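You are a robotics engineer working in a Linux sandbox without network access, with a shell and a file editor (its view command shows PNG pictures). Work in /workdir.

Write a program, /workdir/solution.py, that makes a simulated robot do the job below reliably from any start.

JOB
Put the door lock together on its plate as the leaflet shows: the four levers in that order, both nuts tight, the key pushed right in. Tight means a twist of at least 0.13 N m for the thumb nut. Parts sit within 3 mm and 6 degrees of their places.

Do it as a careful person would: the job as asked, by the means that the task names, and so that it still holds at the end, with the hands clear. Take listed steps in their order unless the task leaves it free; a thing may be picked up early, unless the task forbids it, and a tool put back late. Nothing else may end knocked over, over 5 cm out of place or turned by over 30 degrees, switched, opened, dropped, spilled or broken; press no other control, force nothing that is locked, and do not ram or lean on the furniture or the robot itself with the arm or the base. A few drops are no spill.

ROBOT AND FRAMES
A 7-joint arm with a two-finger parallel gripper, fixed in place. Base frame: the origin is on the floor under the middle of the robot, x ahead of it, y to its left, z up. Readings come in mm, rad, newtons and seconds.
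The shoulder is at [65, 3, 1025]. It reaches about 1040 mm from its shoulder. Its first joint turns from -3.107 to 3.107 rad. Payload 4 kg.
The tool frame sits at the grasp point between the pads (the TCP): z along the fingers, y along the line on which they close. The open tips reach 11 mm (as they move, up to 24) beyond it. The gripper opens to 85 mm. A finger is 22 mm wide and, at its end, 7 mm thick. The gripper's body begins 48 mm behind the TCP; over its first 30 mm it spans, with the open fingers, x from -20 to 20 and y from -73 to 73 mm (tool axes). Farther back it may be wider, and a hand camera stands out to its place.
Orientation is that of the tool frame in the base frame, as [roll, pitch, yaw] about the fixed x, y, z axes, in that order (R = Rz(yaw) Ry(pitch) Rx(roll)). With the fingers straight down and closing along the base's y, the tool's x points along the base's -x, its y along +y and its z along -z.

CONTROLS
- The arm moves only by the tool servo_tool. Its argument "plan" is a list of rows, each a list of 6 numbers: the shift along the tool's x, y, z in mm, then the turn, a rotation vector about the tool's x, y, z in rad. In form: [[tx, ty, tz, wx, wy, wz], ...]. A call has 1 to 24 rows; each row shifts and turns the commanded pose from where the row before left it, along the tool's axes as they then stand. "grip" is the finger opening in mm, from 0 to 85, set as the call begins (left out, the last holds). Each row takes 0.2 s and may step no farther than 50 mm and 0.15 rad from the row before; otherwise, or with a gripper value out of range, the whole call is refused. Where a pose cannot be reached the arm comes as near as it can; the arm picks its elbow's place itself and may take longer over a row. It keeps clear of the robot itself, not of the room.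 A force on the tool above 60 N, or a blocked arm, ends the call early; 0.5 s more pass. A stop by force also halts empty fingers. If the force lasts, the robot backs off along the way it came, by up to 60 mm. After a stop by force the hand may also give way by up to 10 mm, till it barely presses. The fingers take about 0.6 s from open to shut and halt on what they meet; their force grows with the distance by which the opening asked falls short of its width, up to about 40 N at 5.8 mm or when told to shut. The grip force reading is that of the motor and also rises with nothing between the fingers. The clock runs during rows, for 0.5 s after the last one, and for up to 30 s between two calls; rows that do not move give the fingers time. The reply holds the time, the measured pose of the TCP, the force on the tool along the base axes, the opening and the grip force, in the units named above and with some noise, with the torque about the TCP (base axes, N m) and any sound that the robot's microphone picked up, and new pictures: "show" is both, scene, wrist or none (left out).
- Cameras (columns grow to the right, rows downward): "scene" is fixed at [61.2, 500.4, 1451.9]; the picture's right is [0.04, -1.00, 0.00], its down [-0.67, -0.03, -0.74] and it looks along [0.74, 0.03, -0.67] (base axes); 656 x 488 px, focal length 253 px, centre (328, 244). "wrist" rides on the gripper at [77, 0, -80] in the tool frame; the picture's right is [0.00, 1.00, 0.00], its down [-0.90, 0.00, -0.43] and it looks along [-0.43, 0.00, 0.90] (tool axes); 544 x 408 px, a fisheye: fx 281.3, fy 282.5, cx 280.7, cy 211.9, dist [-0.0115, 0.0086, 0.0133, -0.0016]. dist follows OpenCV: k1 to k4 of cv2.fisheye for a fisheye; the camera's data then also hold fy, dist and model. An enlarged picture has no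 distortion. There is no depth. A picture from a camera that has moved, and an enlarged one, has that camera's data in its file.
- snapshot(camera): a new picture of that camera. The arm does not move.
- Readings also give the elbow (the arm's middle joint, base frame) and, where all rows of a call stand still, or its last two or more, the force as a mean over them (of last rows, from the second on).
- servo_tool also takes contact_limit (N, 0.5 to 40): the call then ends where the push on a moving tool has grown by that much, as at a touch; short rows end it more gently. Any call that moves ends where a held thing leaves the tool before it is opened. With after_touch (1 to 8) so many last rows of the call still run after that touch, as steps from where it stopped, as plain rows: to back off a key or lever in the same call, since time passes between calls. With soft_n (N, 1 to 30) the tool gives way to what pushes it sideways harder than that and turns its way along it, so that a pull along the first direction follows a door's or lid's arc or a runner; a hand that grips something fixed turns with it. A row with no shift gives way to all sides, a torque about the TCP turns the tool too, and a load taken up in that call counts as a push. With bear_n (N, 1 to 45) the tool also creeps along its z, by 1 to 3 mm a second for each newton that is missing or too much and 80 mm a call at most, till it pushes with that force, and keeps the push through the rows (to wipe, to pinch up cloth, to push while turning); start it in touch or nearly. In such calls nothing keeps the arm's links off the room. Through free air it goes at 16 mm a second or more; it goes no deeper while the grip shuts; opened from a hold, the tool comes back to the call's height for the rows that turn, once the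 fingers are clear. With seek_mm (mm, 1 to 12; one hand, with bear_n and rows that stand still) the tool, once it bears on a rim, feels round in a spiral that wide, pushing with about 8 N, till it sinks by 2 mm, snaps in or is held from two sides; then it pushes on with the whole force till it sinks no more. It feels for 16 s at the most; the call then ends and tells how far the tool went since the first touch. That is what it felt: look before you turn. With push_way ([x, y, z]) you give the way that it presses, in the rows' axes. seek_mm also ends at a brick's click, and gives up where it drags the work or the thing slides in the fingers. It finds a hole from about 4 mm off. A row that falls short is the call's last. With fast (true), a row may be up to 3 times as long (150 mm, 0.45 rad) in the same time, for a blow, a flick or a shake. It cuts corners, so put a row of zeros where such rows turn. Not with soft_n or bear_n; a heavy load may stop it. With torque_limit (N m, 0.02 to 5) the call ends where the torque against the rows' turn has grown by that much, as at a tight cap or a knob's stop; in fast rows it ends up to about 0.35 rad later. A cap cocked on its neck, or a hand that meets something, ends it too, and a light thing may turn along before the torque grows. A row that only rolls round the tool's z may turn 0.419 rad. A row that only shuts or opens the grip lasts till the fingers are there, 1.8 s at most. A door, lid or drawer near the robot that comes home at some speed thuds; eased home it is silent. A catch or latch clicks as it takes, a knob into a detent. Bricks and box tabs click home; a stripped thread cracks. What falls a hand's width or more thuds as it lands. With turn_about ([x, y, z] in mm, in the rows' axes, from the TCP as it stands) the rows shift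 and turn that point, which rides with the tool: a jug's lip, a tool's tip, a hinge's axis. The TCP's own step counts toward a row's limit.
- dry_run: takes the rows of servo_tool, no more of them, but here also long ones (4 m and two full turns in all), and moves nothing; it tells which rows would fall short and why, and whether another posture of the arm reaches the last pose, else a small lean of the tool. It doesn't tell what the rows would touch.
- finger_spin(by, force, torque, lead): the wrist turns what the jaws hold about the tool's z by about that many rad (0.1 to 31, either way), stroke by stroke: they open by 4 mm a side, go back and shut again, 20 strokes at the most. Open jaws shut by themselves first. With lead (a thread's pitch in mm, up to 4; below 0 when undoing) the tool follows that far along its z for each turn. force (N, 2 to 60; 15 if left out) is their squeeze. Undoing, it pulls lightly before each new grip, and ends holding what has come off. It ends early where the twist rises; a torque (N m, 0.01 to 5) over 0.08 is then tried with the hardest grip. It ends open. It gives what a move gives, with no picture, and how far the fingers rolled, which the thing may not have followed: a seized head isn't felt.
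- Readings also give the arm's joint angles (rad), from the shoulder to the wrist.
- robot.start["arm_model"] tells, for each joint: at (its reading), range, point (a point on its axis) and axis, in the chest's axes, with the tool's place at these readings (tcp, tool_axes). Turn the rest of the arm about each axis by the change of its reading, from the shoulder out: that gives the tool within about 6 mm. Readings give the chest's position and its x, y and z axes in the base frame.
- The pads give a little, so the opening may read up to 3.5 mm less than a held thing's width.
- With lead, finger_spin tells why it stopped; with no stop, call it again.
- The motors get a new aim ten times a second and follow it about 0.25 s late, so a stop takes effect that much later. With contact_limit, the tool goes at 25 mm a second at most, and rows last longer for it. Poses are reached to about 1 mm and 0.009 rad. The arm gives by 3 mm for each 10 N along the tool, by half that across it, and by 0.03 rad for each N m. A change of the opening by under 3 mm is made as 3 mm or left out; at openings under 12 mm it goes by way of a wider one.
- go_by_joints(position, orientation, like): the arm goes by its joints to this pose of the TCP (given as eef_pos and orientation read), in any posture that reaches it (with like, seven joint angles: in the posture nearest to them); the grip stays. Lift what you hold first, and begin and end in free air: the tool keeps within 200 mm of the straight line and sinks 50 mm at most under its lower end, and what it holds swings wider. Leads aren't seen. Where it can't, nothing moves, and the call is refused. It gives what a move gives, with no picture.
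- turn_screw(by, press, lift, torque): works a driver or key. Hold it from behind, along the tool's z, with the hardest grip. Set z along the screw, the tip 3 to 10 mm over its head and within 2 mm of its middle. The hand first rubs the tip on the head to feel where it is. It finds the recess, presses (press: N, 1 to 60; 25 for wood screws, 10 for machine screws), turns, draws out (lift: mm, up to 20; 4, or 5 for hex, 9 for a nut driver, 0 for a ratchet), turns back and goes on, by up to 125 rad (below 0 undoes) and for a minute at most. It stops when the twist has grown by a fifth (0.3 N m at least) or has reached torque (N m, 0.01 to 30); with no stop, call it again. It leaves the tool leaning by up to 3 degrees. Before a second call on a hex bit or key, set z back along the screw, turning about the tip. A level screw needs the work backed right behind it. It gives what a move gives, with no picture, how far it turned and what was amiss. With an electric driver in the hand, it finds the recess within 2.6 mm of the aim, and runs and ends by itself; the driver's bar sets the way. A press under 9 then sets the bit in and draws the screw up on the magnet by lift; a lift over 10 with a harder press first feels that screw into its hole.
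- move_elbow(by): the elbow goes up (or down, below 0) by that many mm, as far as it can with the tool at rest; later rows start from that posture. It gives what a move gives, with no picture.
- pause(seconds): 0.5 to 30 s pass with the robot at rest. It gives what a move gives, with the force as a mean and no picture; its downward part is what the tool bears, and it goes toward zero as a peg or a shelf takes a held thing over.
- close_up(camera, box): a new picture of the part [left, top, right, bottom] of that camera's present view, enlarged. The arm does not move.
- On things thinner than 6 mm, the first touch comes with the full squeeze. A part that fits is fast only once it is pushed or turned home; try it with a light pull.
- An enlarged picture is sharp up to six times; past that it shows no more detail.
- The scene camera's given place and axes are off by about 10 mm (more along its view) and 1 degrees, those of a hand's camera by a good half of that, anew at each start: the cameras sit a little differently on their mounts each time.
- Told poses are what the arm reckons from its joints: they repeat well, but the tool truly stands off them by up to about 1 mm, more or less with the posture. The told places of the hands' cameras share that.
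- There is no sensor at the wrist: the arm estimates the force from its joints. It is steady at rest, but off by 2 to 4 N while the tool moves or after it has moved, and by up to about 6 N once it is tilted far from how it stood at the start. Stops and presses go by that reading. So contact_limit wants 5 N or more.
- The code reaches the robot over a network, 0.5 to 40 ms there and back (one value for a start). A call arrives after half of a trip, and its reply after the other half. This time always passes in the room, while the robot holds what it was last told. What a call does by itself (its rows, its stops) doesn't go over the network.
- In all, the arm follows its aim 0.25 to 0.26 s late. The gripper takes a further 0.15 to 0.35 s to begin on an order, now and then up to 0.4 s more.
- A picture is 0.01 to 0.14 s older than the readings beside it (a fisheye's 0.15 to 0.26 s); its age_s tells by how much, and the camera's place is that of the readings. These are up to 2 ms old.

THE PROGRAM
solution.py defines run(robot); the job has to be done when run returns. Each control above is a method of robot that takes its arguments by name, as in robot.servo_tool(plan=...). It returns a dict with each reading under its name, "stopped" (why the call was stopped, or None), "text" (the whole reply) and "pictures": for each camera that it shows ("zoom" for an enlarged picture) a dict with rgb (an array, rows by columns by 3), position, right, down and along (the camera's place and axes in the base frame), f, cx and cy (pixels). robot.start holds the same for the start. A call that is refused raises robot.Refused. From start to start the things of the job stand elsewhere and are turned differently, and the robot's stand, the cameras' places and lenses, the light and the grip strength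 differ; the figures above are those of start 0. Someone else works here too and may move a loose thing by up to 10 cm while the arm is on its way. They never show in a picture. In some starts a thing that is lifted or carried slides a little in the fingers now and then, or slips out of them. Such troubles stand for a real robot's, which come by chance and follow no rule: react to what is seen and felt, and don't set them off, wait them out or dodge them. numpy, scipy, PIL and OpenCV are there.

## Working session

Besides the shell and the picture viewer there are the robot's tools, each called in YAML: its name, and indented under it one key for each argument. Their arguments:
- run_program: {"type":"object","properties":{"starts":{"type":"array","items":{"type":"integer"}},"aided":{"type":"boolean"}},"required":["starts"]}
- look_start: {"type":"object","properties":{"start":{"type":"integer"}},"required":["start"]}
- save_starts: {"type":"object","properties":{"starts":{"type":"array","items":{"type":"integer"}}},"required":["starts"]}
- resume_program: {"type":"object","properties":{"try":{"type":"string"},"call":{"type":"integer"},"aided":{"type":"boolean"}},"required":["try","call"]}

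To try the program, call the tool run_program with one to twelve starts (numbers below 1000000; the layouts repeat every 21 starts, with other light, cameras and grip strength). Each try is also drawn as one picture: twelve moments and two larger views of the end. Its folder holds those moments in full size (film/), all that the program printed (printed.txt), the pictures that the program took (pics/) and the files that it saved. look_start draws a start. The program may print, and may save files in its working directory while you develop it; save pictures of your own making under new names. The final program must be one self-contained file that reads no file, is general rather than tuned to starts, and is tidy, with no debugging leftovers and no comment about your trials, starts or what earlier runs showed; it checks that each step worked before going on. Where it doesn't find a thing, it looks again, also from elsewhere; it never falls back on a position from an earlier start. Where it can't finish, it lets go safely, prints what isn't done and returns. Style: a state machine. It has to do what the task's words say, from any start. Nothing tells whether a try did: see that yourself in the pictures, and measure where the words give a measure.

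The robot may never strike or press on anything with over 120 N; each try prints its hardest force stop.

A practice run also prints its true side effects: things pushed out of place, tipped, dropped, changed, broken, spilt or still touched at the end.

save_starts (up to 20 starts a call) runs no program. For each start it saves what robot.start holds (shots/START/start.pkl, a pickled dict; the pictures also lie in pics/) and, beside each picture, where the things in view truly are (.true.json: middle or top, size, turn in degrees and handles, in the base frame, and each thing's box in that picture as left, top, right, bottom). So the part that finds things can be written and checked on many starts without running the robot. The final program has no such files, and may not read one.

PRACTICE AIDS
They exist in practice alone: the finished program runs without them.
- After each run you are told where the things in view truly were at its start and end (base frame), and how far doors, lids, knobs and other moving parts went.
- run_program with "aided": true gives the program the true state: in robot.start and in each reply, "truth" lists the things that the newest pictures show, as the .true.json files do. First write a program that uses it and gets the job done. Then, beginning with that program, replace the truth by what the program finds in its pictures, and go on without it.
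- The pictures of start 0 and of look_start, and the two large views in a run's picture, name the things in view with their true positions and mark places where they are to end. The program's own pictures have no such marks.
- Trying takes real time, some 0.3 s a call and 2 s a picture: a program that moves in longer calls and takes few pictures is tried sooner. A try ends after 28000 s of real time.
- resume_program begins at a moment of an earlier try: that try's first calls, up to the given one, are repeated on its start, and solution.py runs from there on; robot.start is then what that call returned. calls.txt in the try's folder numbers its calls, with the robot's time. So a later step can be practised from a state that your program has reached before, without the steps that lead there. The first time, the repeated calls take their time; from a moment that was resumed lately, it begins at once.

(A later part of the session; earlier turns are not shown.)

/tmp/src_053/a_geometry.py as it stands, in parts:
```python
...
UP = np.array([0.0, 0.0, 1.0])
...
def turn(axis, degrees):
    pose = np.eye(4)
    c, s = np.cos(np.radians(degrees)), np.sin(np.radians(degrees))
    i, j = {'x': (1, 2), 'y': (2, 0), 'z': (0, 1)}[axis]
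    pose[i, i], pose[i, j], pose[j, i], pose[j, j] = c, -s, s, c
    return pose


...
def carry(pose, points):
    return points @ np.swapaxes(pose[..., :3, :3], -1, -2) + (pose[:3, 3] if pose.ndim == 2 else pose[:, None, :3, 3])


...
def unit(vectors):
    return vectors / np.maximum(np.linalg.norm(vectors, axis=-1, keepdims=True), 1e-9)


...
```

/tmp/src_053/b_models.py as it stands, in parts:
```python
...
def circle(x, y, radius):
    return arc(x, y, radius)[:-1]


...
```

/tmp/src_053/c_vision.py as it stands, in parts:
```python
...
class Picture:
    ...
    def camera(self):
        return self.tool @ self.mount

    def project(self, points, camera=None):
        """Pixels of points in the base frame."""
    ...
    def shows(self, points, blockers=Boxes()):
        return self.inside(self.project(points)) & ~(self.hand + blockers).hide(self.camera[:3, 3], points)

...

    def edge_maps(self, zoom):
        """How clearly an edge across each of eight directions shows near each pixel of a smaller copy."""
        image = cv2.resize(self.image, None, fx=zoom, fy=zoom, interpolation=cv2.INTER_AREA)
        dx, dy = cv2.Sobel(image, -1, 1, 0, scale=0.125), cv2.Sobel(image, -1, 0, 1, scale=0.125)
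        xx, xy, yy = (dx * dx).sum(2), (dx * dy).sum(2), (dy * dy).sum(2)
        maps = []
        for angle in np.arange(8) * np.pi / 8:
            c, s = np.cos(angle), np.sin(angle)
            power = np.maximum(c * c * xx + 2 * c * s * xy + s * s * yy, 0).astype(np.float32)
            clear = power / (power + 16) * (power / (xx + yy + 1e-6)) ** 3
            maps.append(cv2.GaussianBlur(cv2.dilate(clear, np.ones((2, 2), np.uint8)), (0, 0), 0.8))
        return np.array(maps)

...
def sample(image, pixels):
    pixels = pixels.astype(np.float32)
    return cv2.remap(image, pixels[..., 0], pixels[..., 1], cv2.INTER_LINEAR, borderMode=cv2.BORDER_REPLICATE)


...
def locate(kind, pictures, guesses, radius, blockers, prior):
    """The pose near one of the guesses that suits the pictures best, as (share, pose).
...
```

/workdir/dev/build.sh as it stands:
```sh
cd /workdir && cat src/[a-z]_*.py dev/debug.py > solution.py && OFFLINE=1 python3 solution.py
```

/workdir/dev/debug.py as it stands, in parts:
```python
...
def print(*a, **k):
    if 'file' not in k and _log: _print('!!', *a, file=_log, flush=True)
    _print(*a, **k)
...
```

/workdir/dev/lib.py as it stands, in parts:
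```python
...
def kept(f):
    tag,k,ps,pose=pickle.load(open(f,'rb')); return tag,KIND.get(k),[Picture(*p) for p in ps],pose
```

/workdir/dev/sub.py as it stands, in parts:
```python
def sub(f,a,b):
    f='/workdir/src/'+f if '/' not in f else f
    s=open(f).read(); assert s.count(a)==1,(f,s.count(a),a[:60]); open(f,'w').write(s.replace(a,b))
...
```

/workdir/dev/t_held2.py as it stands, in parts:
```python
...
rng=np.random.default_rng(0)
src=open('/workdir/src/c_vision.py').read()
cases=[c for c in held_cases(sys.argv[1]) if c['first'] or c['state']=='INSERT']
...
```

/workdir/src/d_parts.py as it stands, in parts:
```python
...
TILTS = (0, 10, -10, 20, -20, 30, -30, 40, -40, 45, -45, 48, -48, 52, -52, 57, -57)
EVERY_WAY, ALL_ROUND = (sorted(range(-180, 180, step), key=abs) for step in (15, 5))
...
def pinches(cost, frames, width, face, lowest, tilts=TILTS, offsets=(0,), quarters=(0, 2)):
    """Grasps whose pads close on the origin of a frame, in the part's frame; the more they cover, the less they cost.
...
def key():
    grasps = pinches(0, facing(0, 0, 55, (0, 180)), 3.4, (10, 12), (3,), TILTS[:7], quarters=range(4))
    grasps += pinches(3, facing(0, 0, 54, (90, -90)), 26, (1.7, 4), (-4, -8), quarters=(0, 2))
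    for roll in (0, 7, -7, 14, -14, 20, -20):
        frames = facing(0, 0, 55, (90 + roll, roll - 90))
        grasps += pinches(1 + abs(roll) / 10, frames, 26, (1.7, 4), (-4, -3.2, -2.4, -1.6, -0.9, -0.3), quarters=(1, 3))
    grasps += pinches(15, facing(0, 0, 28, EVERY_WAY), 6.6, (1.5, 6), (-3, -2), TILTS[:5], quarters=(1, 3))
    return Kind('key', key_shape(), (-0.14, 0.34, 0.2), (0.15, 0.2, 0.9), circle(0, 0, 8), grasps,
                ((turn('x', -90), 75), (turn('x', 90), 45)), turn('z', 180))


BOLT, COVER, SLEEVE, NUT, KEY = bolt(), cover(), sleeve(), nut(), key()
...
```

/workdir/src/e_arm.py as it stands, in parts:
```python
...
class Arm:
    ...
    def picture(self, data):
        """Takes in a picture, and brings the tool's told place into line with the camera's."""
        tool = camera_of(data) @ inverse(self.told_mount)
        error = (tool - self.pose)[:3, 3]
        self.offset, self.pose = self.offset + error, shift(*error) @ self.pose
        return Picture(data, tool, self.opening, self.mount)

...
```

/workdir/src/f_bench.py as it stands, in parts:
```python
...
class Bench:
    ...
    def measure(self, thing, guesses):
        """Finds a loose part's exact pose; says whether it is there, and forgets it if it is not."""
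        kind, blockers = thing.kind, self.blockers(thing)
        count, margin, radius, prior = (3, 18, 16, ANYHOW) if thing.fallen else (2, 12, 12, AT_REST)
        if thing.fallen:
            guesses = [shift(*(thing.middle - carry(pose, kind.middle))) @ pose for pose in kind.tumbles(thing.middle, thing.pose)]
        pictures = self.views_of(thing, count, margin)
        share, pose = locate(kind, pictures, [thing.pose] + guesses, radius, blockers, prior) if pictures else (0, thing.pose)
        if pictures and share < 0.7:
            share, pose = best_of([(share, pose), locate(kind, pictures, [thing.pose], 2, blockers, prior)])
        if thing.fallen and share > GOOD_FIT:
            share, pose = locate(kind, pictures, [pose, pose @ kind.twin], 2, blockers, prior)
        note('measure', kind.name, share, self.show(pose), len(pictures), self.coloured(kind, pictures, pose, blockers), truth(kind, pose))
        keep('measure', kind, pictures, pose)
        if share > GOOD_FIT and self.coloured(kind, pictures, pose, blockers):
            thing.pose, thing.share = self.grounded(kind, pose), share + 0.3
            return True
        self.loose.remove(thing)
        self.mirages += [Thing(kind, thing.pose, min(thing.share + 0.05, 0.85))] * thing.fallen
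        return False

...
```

View /workdir/dev/t1.png

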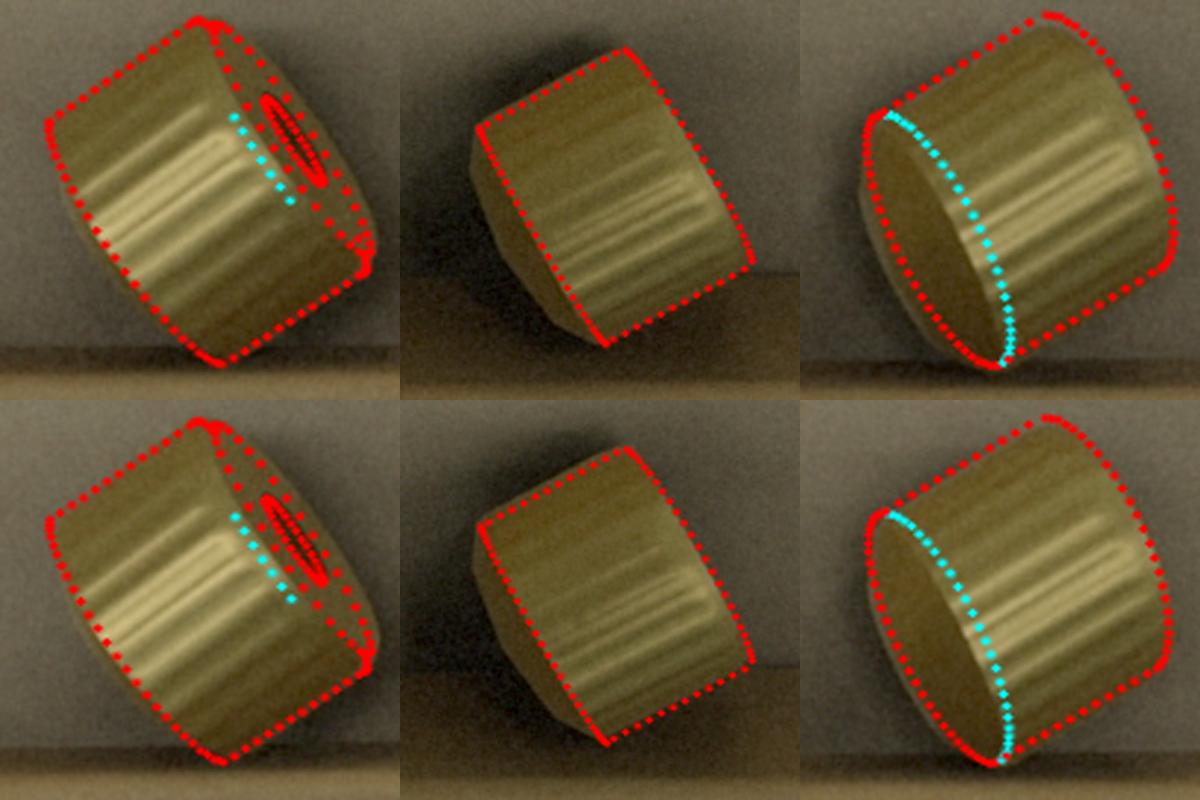

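```bash
cd /workdir && cat > /tmp/t8.py <<'E'
exec(open('/workdir/dev/lib.py').read())
def shade(p,pose):
    facing=-unit(p.camera[:3,3]-pose[:3,3])@pose[:3,2]
    if facing<0.15: return None
    ring=np.median(sample(p.image,p.project(carry(pose,np.c_[circle(0,0,6),np.zeros(24)]))[None])[0].sum(1))
    line_=np.c_[np.zeros((9,2)),np.linspace(-1,1,9)]
    inner=sample(p.image,p.project(carry(pose,line_))[None])[0].sum(1).min()
    return round(float(1-inner/ring),2),round(float(facing),2)
n=0
for f in sorted(glob.glob('/workdir/runs/0[45]*/keep_*_measure.pkl')):
    if os.path.getsize(f)<1000: continue
    tag,k,ps,pose=kept(f)
    if k is not NUT or not ps: continue
    if pose[2,2]>0.9:
        n+=1
        if n%12: continue
    if '056_start65' in f and int(f.split('keep_')[1][:3])%4: continue
    print(f.split('/')[3],round(pose[2,2],1),[s for s in (shade(p,pose) for p in ps) if s],'| twin',[s for s in (shade(p,pose@k.twin) for p in ps) if s])
E
timeout 560 python3 /tmp/t8.py | cut -c1-150 | tail -70
```

```text
044_start12 1.0 [] | twin [(-0.39, 0.96), (-0.01, 0.86)]
045_start0 1.0 [] | twin [(-0.13, 0.96), (0.01, 0.86), (-0.19, 0.96)]
045_start19 1.0 [] | twin [(-0.39, 0.95), (0.02, 0.86)]
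049_start21 1.0 [] | twin [(-0.41, 0.96), (-0.02, 0.86)]
049_start24 1.0 [] | twin [(-0.36, 0.96), (0.03, 0.87)]
049_start27 1.0 [] | twin [(-0.45, 0.95), (-0.07, 0.86)]
050_start29 -1.0 [(0.58, 0.95), (0.66, 0.87), (0.59, 0.96)] | twin []
050_start32 1.0 [] | twin [(-0.31, 0.95), (0.09, 0.86)]
050_start36 1.0 [] | twin [(-0.33, 0.95), (0.02, 0.86)]
050_start40 1.0 [] | twin [(-0.36, 0.95), (0.02, 0.85)]
053_start38 1.0 [] | twin [(-0.3, 0.95), (0.03, 0.85)]
053_start43 0.1 [] | twin [(0.02, 0.48), (0.03, 0.29)]
053_start43 -0.0 [(0.01, 0.22)] | twin [(0.01, 0.38)]
053_start44 1.0 [] | twin [(-0.18, 0.95), (0.0, 0.86)]
053_start46 1.0 [] | twin [(-0.39, 0.96), (-0.16, 0.86)]
053_start50 1.0 [] | twin [(-0.36, 0.95), (-0.04, 0.86)]
055_start52 1.0 [] | twin [(-0.45, 0.96), (-0.06, 0.86)]
055_start56 1.0 [] | twin [(-0.18, 0.96), (-0.08, 0.86)]
055_start59 1.0 [] | twin [(-0.31, 0.96), (0.04, 0.86)]
055_start63 1.0 [] | twin [(-0.29, 0.96), (-0.01, 0.85)]
056_start61 1.0 [] | twin [(-0.47, 0.96), (0.02, 0.86)]
056_start65 -0.0 [(0.07, 0.23)] | twin [(0.48, 0.2)]
056_start65 -0.0 [(0.32, 0.24)] | twin [(0.05, 0.19)]
056_start65 -0.0 [(0.02, 0.23)] | twin [(0.45, 0.2)]
056_start68 1.0 [] | twin [(-0.44, 0.95), (-0.0, 0.85)]
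056_start71 1.0 [] | twin [(-0.43, 0.95), (-0.02, 0.86)]
056_start74 1.0 [] | twin [(-0.25, 0.95), (0.04, 0.84)]
```

```bash
cd /workdir && cat > /tmp/e1.py <<'E'
exec(open('/workdir/dev/sub.py').read())
sub('c_vision.py', '''    def edge_maps(self, zoom):''', '''    def bore_at(self, pose, blockers):
        """Above zero if a dark bore shows in the underside of a nut in this pose, below if none does, zero if it is out of sight."""
        axis, ring = np.outer(np.linspace(-1, 1, 9), UP), np.c_[circle(0, 0, 6), np.zeros(24)]
        if unit(pose[:3, 3] - self.camera[:3, 3]) @ pose[:3, 2] < 0.15 or not self.shows(carry(pose, axis), blockers).all():
            return 0.0
        bore, face = (sample(self.image, self.project(carry(pose, points))[None])[0].sum(1) for points in (axis, ring))
        return 0.82 - bore.min() / np.median(face)

    def edge_maps(self, zoom):''')
sub('f_bench.py', '''            share, pose = locate(kind, pictures, [pose, pose @ kind.twin], 2, blockers, prior)
''', '''            twins = [pose, pose @ kind.twin]
            if kind is NUT:
                twins = [max(twins, key=lambda twin: sum(picture.bore_at(twin, blockers) for picture in pictures))]
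            share, pose = locate(kind, pictures, twins, 2, blockers, prior)
''')
E
python3 /tmp/e1.py; sh dev/build.sh; grep -E '^(measure nut|!!|spot|grasp|== SET)' runs/053_start43/log.txt | sed -n '/measure nut/,$p' | cut -c1-150 | head -20; sed -n 80,140p dev/debug.py; cat dev/resume.py
```

```text
measure nut 1.12 [  85.2 -112.7  -22.1    0.2    0.    -0.4] 2 True T:ok d=[-0.9 -0.8  1.3] tilt=0/0 yaw+0
grasp [  0.    0.   26.5 180.    0.    0. ] 19 31
measure nut 1.05 [-43.8 -14.6  26.    0.    0.   -0.2] 2 True T:ok d=[-1.1 -1.1  1.4] tilt=0/0 yaw+0
measure nut 1.08 [202.2 -93.7 -22.5   0.1   0.2  -0.1] 2 True T:ok d=[-0.9 -0.5  0.9] tilt=0/0 yaw+0
grasp [  0.    0.   26.5 180.    0.    0. ] 19 31
!! align: stopped in row 6: the held thing left the tool; the commanded pose is now the measured one
measure nut 0.91 [157.9 -38.5 -13.3  -4.5  86.1 -39.5] 3 True T:ok d=[-1.6 -1.   1.6] tilt=86/87 yaw+0
grasp [-18.    0.    9.9 180.  -80.    0. ] 19 31
== SET_DOWN right nut t=1211 call 536 cpu 34
spot [160. -80. -23.   0.   0. 180.] 22.0 [ 148.5  -80.1    2.2 -179.3  -54.1   -0.7] [np.float64(-1.4)]
measure nut 0.06 [ 168.8  -33.9  -15.5 -179.    88.4  144.3] 2 True T:OFF d=[40.2 18.4 -0.3] tilt=91/0 yaw+0
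measure nut 1.08 [159.9 -81.6 -22.6   0.1   0.   -7.7] 3 True T:ok d=[-1.2 -1.   0.7] tilt=0/0 yaw+0
grasp [  0.    0.   26.5 180.    0.    0. ] 19 31
measure nut 1.05 [ 44.1 -14.1  26.2   0.1  -0.1  -0. ] 2 True T:ok d=[-0.8 -1.1  1.6] tilt=0/0 yaw+0
grasp [  0.    0.   69.9 180.    0.    0. ] 3.4 15.4
!! The lock is assembled.
Arm.follow = _dropping_follow
FLIP = set()
STOP_AFTER = 99
_seating, _set_down, _locate = Job.seating, Job.set_down, Job.locate
_rests = {k: k.rests for k in KINDS}
def _flip_locate(self):
    if len(self.bench.built) >= STOP_AFTER: return State.FINISH
    if self.step.name in FLIP: self.step.kind.rests = ((FLIPPED, 75), (UPRIGHT, 45)); self.visits[State.SET_DOWN] = 3
    return _locate(self)
def _flip_seating(self, *a, **k):
    return None if self.step.name in FLIP else _seating(self, *a, **k)
def _flip_set_down(self):
    out = _set_down(self)
    if self.step.name in FLIP: self.visits[State.SET_DOWN] = 0
    FLIP.discard(self.step.name); self.step.kind.rests = _rests[self.step.kind]
    return out
Job.seating, Job.set_down, Job.locate = _flip_seating, _flip_set_down, _flip_locate
# usage: resume.py run call [STATE]  -> solution.py that goes on from that state
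import sys,glob,pickle,base64,os,re
os.system('sh /workdir/dev/build.sh')
run,call=sys.argv[1],int(sys.argv[2])
f=sorted(glob.glob(f'/workdir/runs/{run}/state_{call:03d}_{sys.argv[3] if len(sys.argv)>3 else "*"}.pkl'),key=os.path.getmtime)[0]
d=pickle.load(open(f,'rb'))
n=run.split('start')[1].split('_')[0]
st=pickle.load(open(sorted(glob.glob(f'/workdir/runs/*_start{n}/state_000*.pkl'))[-1],'rb'))['start']
st={k:v for k,v in st.items() if k!='truth'}; w=dict(st['pictures']['wrist']); w['rgb']=w['rgb']*0; st['pictures']={'wrist':w}
import zlib
s=open('/workdir/solution.py').read().replace('RESUME = None','RESUME = %r'%base64.b64encode(zlib.compress(pickle.dumps((st,d))))).replace("pickle.loads(__import__('base64').b64decode(RESUME))","pickle.loads(__import__('zlib').decompress(__import__('base64').b64decode(RESUME)))")
open('/workdir/solution.py','w').write(s); print(f)
```

```bash
cd /workdir && python3 dev/resume.py 056_start65 490 HUNT
```

```text
/workdir/runs/056_start65/state_490_HUNT.pkl
```

resume_program:
  try: "056_start65"
  call: 490
  aided: true

```text
start 65: the program ran to its end; ended at 1856 s after 295 calls; force stops 0; side effects: none; picture: runs/057_start65/film.png
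truly, at the start (base frame, mm): lock bolt middle [315.0, 501.0, 757.0], turned 4.0 degrees; brass lever middle [306.0, 661.0, 749.0], turned -44.0 degrees; blued lever middle [210.0, 575.0, 747.0], turned -53.0 degrees; copper lever middle [363.0, 737.0, 749.0], turned -51.0 degrees; black lever middle [256.0, 634.0, 749.0], turned -49.0 degrees; spacer sleeve middle [639.0, 379.0, 751.0], turned 168.0 degrees; spacer sleeve middle [451.0, 640.0, 751.0], turned 18.0 degrees; lock cover middle [578.0, 471.0, 752.0], turned 8.0 degrees; door key middle [557.0, 309.0, 775.0], turned -45.0 degrees; thumb nut middle [476.0, 388.0, 748.0], turned -4.0 degrees; thumb nut middle [370.0, 355.0, 748.0], turned -132.0 degrees
truly, at the end (base frame, mm): lock bolt middle [451.0, 556.0, 769.0], turned -45.0 degrees; blued lever middle [434.0, 569.0, 771.0], turned -45.0 degrees; copper lever middle [434.0, 570.0, 774.0], turned -45.0 degrees; lock cover middle [432.0, 559.0, 776.0], turned -45.0 degrees; door key middle [420.0, 548.0, 796.0], turned -45.0 degrees; thumb nut middle [390.0, 580.0, 796.0], turned -85.0 degrees; thumb nut middle [453.0, 518.0, 796.0], turned -28.0 degrees
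pick: the nut is not in the fingers
the nut seems to have moved
locate: the nut is no longer in its place
The lock is assembled.
```

```bash
cd /workdir && grep -E '^(measure|!!|spot|grasp|gripped|at grasp|plan|held|== SET|bow|spin)' runs/057_start65/log.txt | cut -c1-160 | head -40
```

```text
measure nut 0.73 [ 53.9 -66.3 -12.1   9.8  85.7  39.1] 3 True T:OFF d=[-1.3 -2.3  3.3] tilt=85/90 yaw+0
plan 110.61 False
grasp [-16.8  -4.3   5.  -90.   30.  -90. ] 22.49 34.49
at grasp [ 0.01  0.32  0.19  0.   -0.    0.  ] [0.4, 1.2, -0.1]
gripped 16.0 21.4 [-0.6, -1.1, -0.9]
!! pick: the nut is not in the fingers
measure nut 0.71 [ 52.7 -65.4 -17.2  -3.9  85.8  28. ] 2 True T:ok d=[-0.4 -0.5 -1.8] tilt=85/87 yaw+0
measure nut 0.82 [ 51.6 -63.1 -13.4   3.3  86.1   3.2] 3 True T:OFF d=[-1.7 -2.   2. ] tilt=86/87 yaw+0
plan 55.03 False
grasp [-17.   0.   8.  90.   0.  90.] 16 21.0
!! the nut seems to have moved
measure nut 0.88 [ 52.1 -63.2 -12.4 -12.   85.9 -11.9] 3 True T:OFF d=[-1.3 -2.4  3. ] tilt=85/87 yaw+0
plan 55.17 False
grasp [-17.   0.   8.  90.   0.  90.] 16 21.0
at grasp [ 0.12  0.05 -0.13  0.    0.   -0.  ] [0.8, 1.4, -0.3]
gripped 16.0 43.4 [0.8, 0.4, -0.8]
== SET_DOWN left nut t=1058 call 558 cpu 8
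held 0.92 [ 1.42  0.65  0.    0.2  -2.14  0.13] T:ok d=[-0.2 -0.9  2.2] tilt=86/87 yaw+0
spot [ 60.  -88.  -13.5 -90.   90.    0. ] 1.93 [ 60.9 -80.1   4.6 180.    0.  179.9] [np.float64(-32.4), np.float64(-32.6), np.float64(-31.4), np.float64(-32.4
measure nut 0.55 [ 50.2 -76.1 -13.6  -0.2  77.5   1. ] 2 True T:OFF d=[1.1 3.1 2.9] tilt=77/87 yaw+0
measure nut 0.55 [ 51.9 -81.4 -19.9   0.8  75.3   0.3] 3 True T:OFF d=[-1.7 -2.  -3. ] tilt=75/87 yaw+0
!! locate: the nut is no longer in its place
measure nut 0.81 [ 60.3 -89.2 -13.2  -6.4  87.7  83.4] 2 True T:OFF d=[-1.  -2.2  1.9] tilt=87/87 yaw+0
measure nut 0.74 [ 60.1 -89.3 -13.8   8.6  81.9  97.3] 3 True T:OFF d=[-1.2 -2.3  2.1] tilt=82/87 yaw+0
plan 31.09 False
grasp [-18.    0.    9.9 180.  -80.    0. ] 19 31
at grasp [ 0.28  0.02  0.37 -0.    0.01 -0.  ] [0.4, 1.9, -0.8]
gripped 18.9 44.2 [0.4, 1.9, -0.9]
== SET_DOWN left nut t=1153 call 610 cpu 23
held 1.11 [-0.25  0.08  0.25  0.01 -4.96  0.07] T:ok d=[-1.2 -1.   2.1] tilt=87/87 yaw+0
spot [  40.  -80.  -23.    0.    0. -135.] 22.0 [ 31.  -89.   -0.1 179.5 -63.3  45.5] [np.float64(-1.4)]
measure nut 0.43 [ 48.1 -85.  -18.5   0.3  83.   89.4] 2 True T:OFF d=[ 5.4 -4.7 -1.7] tilt=83/0 yaw+0
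measure nut 1.08 [ 41.6 -79.6 -22.6   1.2  -0.2  -5. ] 3 True T:ok d=[-1.2 -1.9  1.2] tilt=1/0 yaw+0
plan 1.39 False
grasp [  0.    0.   26.5 180.    0.  -45. ] 19 31
at grasp [-0.3   0.7  -0.24  0.   -0.   -0.  ] [1.2, 1.5, -0.6]
gripped 18.9 43.6 [1.4, 1.4, -0.4]
held 1.07 [ 0.31  0.59 -0.88 -0.02 -0.36  0.  ] T:ok d=[-1.3 -1.1  1.4] tilt=0/1 yaw+0
held 1.13 [ 0.19  0.03 -0.12 -0.05 -0.75  0.01] T:ok d=[-0.4 -1.1  1.4] tilt=0/0 yaw+0
spin 31 0.17 [389.6, 579.9, 820.1] -2.74 15.18 6
```

```bash
cd /workdir && (timeout 280 python3 dev/t_wall.py key 0 40 > /tmp/w1.txt;  timeout 280 python3 dev/t_wall.py nut 0 40 > /tmp/w3.txt) & cd /workdir;  timeout 280 python3 dev/t_wall.py sleeve 0 30 > /tmp/w2.txt; timeout 280 python3 dev/t_wall.py nut 3 30 > /tmp/w4.txt; wait; for i in 1 2 3 4; do cat /tmp/w$i.txt | paste -sd' ' | cut -c1-900; done
```

```text
none [-21.  65.] -180 none [ 89. -61.] 48 none [   6. -145.] -36 none [-84. 122.] -174 none [ -47. -110.] -100 none [   1. -114.] -29 none [292. -45.] 88 none [ 58. -62.] -166 none [-81. 100.] 56 none [-139.  -22.] 83 none [-56. 107.] 147 none [-69. -64.] -24 none [ 24. -66.] -160 none [ 97. 116.] -25 none [-138.  -10.] 76 none [-100.   11.] -104 key rest 0 no grasp 16 of 40 median cost 37.6 grasps 3528 s each 0.3
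sleeve rest 0 no grasp 0 of 30 median cost 2.1 grasps 27424 s each 0.7
none [290. 123.] 0 none [-57. 123.] 0 nut rest 0 no grasp 2 of 40 median cost 2.4 grasps 24616 s each 0.5
none [290. 123.] -61 nut rest 3 no grasp 1 of 30 median cost 57.8 grasps 24616 s each 3.0
```

```bash
cd /workdir && cat > /tmp/e1.py <<'E'
exec(open('/workdir/dev/sub.py').read())
sub('d_parts.py', '''    grasps += pinches(15, facing(0, 0, 28, EVERY_WAY), 6.6, (1.5, 6), (-3, -2), TILTS[:5], quarters=(1, 3))
''', '''    grasps += pinches(15, facing(0, 0, 28, EVERY_WAY), 6.6, (1.5, 6), (-3, -2), TILTS[:5], quarters=(1, 3))
    for middle, width, skews in ((55, 26, range(-60, 61, 15)), (28, 10, range(-30, 31, 15)), (33.5, 67, [90])):
        frames = [frame @ turn('x', skew) for skew in skews for frame in facing(0, 0, middle, (90, -90))]
        grasps += pinches(60, frames, width, (1.7, 3), (-2.4, -0.9), offsets=(0, 5, -5), quarters=(1, 3))
''')
E
python3 /tmp/e1.py; (timeout 500 python3 dev/t_wall.py key 0 40 > /tmp/w1.txt &  timeout 500 python3 dev/t_wall.py key 1 40 > /tmp/w2.txt; wait); for i in 1 2; do cat /tmp/w$i.txt | paste -sd' ' | cut -c1-900; done; grep -h 'measure key' runs/04[4-7]*/log.txt | grep -v 'tilt=[0-9]/' | cut -c1-130 | head -20
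```

```text
none [-84. 122.] -174 key rest 0 no grasp 1 of 40 median cost 37.6 grasps 8928 s each 0.5
key rest 1 no grasp 0 of 40 median cost 50.9 grasps 8928 s each 0.9
measure key 0.65 [ 98.8 -72.1 -10.6 -98.8   6.2  84.4] 3 True T:OFF d=[0.8 0.1 5.4] tilt=98/99 yaw+179
measure key 0.77 [ 98.5 -70.  -11.  -98.8   1.2  85.6] 2 True T:OFF d=[0.7 0.4 4.9] tilt=98/99 yaw+179
measure key 0.73 [ 98.6 -70.1 -10.9 -98.8   1.3  85.7] 3 True T:OFF d=[0.6 0.3 5. ] tilt=98/99 yaw+179
measure key 0.8 [ 98.6 -70.2 -10.9  99.   -0.2 -94.1] 3 True T:ok d=[ 1.1 -0.5 -0.6] tilt=99/99 yaw+0
measure key 0.8 [ 98.8 -70.1 -10.6  99.1  -0.3 -94.3] 3 True T:ok d=[ 1.4 -0.6 -0.3] tilt=99/99 yaw+0
measure key 0.81 [ 98.7 -70.3 -10.4  99.1  -0.6 -94.3] 3 True T:ok d=[ 1.1 -0.6 -0. ] tilt=99/99 yaw+0
measure key 0.22 [ 86.4 -59.2 -16.8  89.9  41.4 -89.7] 2 True T:OFF d=[11.  47.1 -0.5] tilt=89/99 yaw+1
measure key 0.65 [  59.6  -25.2   28.9  131.2    2.1 -166.1] 3 False T:OFF d=[51.4 84.9 23.1] tilt=131/99 yaw-74
measure key 0.81 [112.1 -99.2 -10.7  99.5  -0.9 -91.5] 3 True T:ok d=[ 1.  -0.7 -0.6] tilt=99/99 yaw+0
measure key 0.87 [ 113.3 -100.7  -10.1  100.2    0.1  -91. ] 2 True T:ok d=[ 0.8 -0.8 -0.4] tilt=100/99 yaw+0
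measure key 0.8 [ 113.4 -100.5  -10.7   99.6   -0.7  -90.9] 3 True T:ok d=[ 0.8 -0.8 -0.7] tilt=99/99 yaw+0
measure key 0.89 [112.9 -99.7 -10.3  99.9  -0.2 -90.7] 2 True T:ok d=[ 1.   0.1 -0.5] tilt=99/99 yaw+0
measure key 0.79 [112.9 -99.5 -10.8  99.7  -0.8 -90.5] 3 True T:ok d=[ 1.   0.1 -0.9] tilt=99/99 yaw+0
measure key 0.84 [ 112.  -100.1  -10.1  100.    -0.4  -90.8] 2 True T:ok d=[ 1.1 -0.6 -0.3] tilt=99/99 yaw+0
measure key 0.78 [ 112.  -100.   -10.7   99.6   -0.7  -90.5] 3 True T:ok d=[ 1.1 -0.6 -0.7] tilt=99/99 yaw+0
measure key 0.88 [113.8 -99.2 -10.5  98.9  -4.1 -90.4] 2 True T:ok d=[ 0.4 -0.6 -0. ] tilt=98/99 yaw+0
measure key 0.78 [113.6 -99.  -10.9  99.3  -0.7 -90.1] 3 True T:ok d=[ 0.7 -0.1 -0.7] tilt=99/99 yaw+0
measure key 0.85 [ 113.  -100.   -10.7   99.1   -3.7  -90.9] 2 True T:ok d=[ 0.6 -0.4 -0.4] tilt=99/99 yaw+0
measure key 0.8 [112.8 -99.8 -11.1  99.4  -0.8 -90.5] 3 True T:ok d=[ 0.7  0.  -1. ] tilt=99/99 yaw+0
measure key 0.82 [ 112.6 -100.3  -10.4  100.1   -0.   -90.9] 2 True T:ok d=[ 0.5 -0.  -0.7] tilt=100/99 yaw+0
```

```bash
cd /workdir && sh dev/build.sh && wc -l solution.py src/*.py && cat dev/build.sh && ls runs | tail -5
```

```text
  2011 solution.py
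   185 src/a_geometry.py
   213 src/b_models.py
   334 src/c_vision.py
   211 src/d_parts.py
   156 src/e_arm.py
   241 src/f_bench.py
   575 src/g_job.py
  3926 total
cd /workdir && cat src/[a-z]_*.py dev/debug.py > solution.py && OFFLINE=1 python3 solution.py
056_start72
056_start73
056_start74
056_start75
057_start65
```

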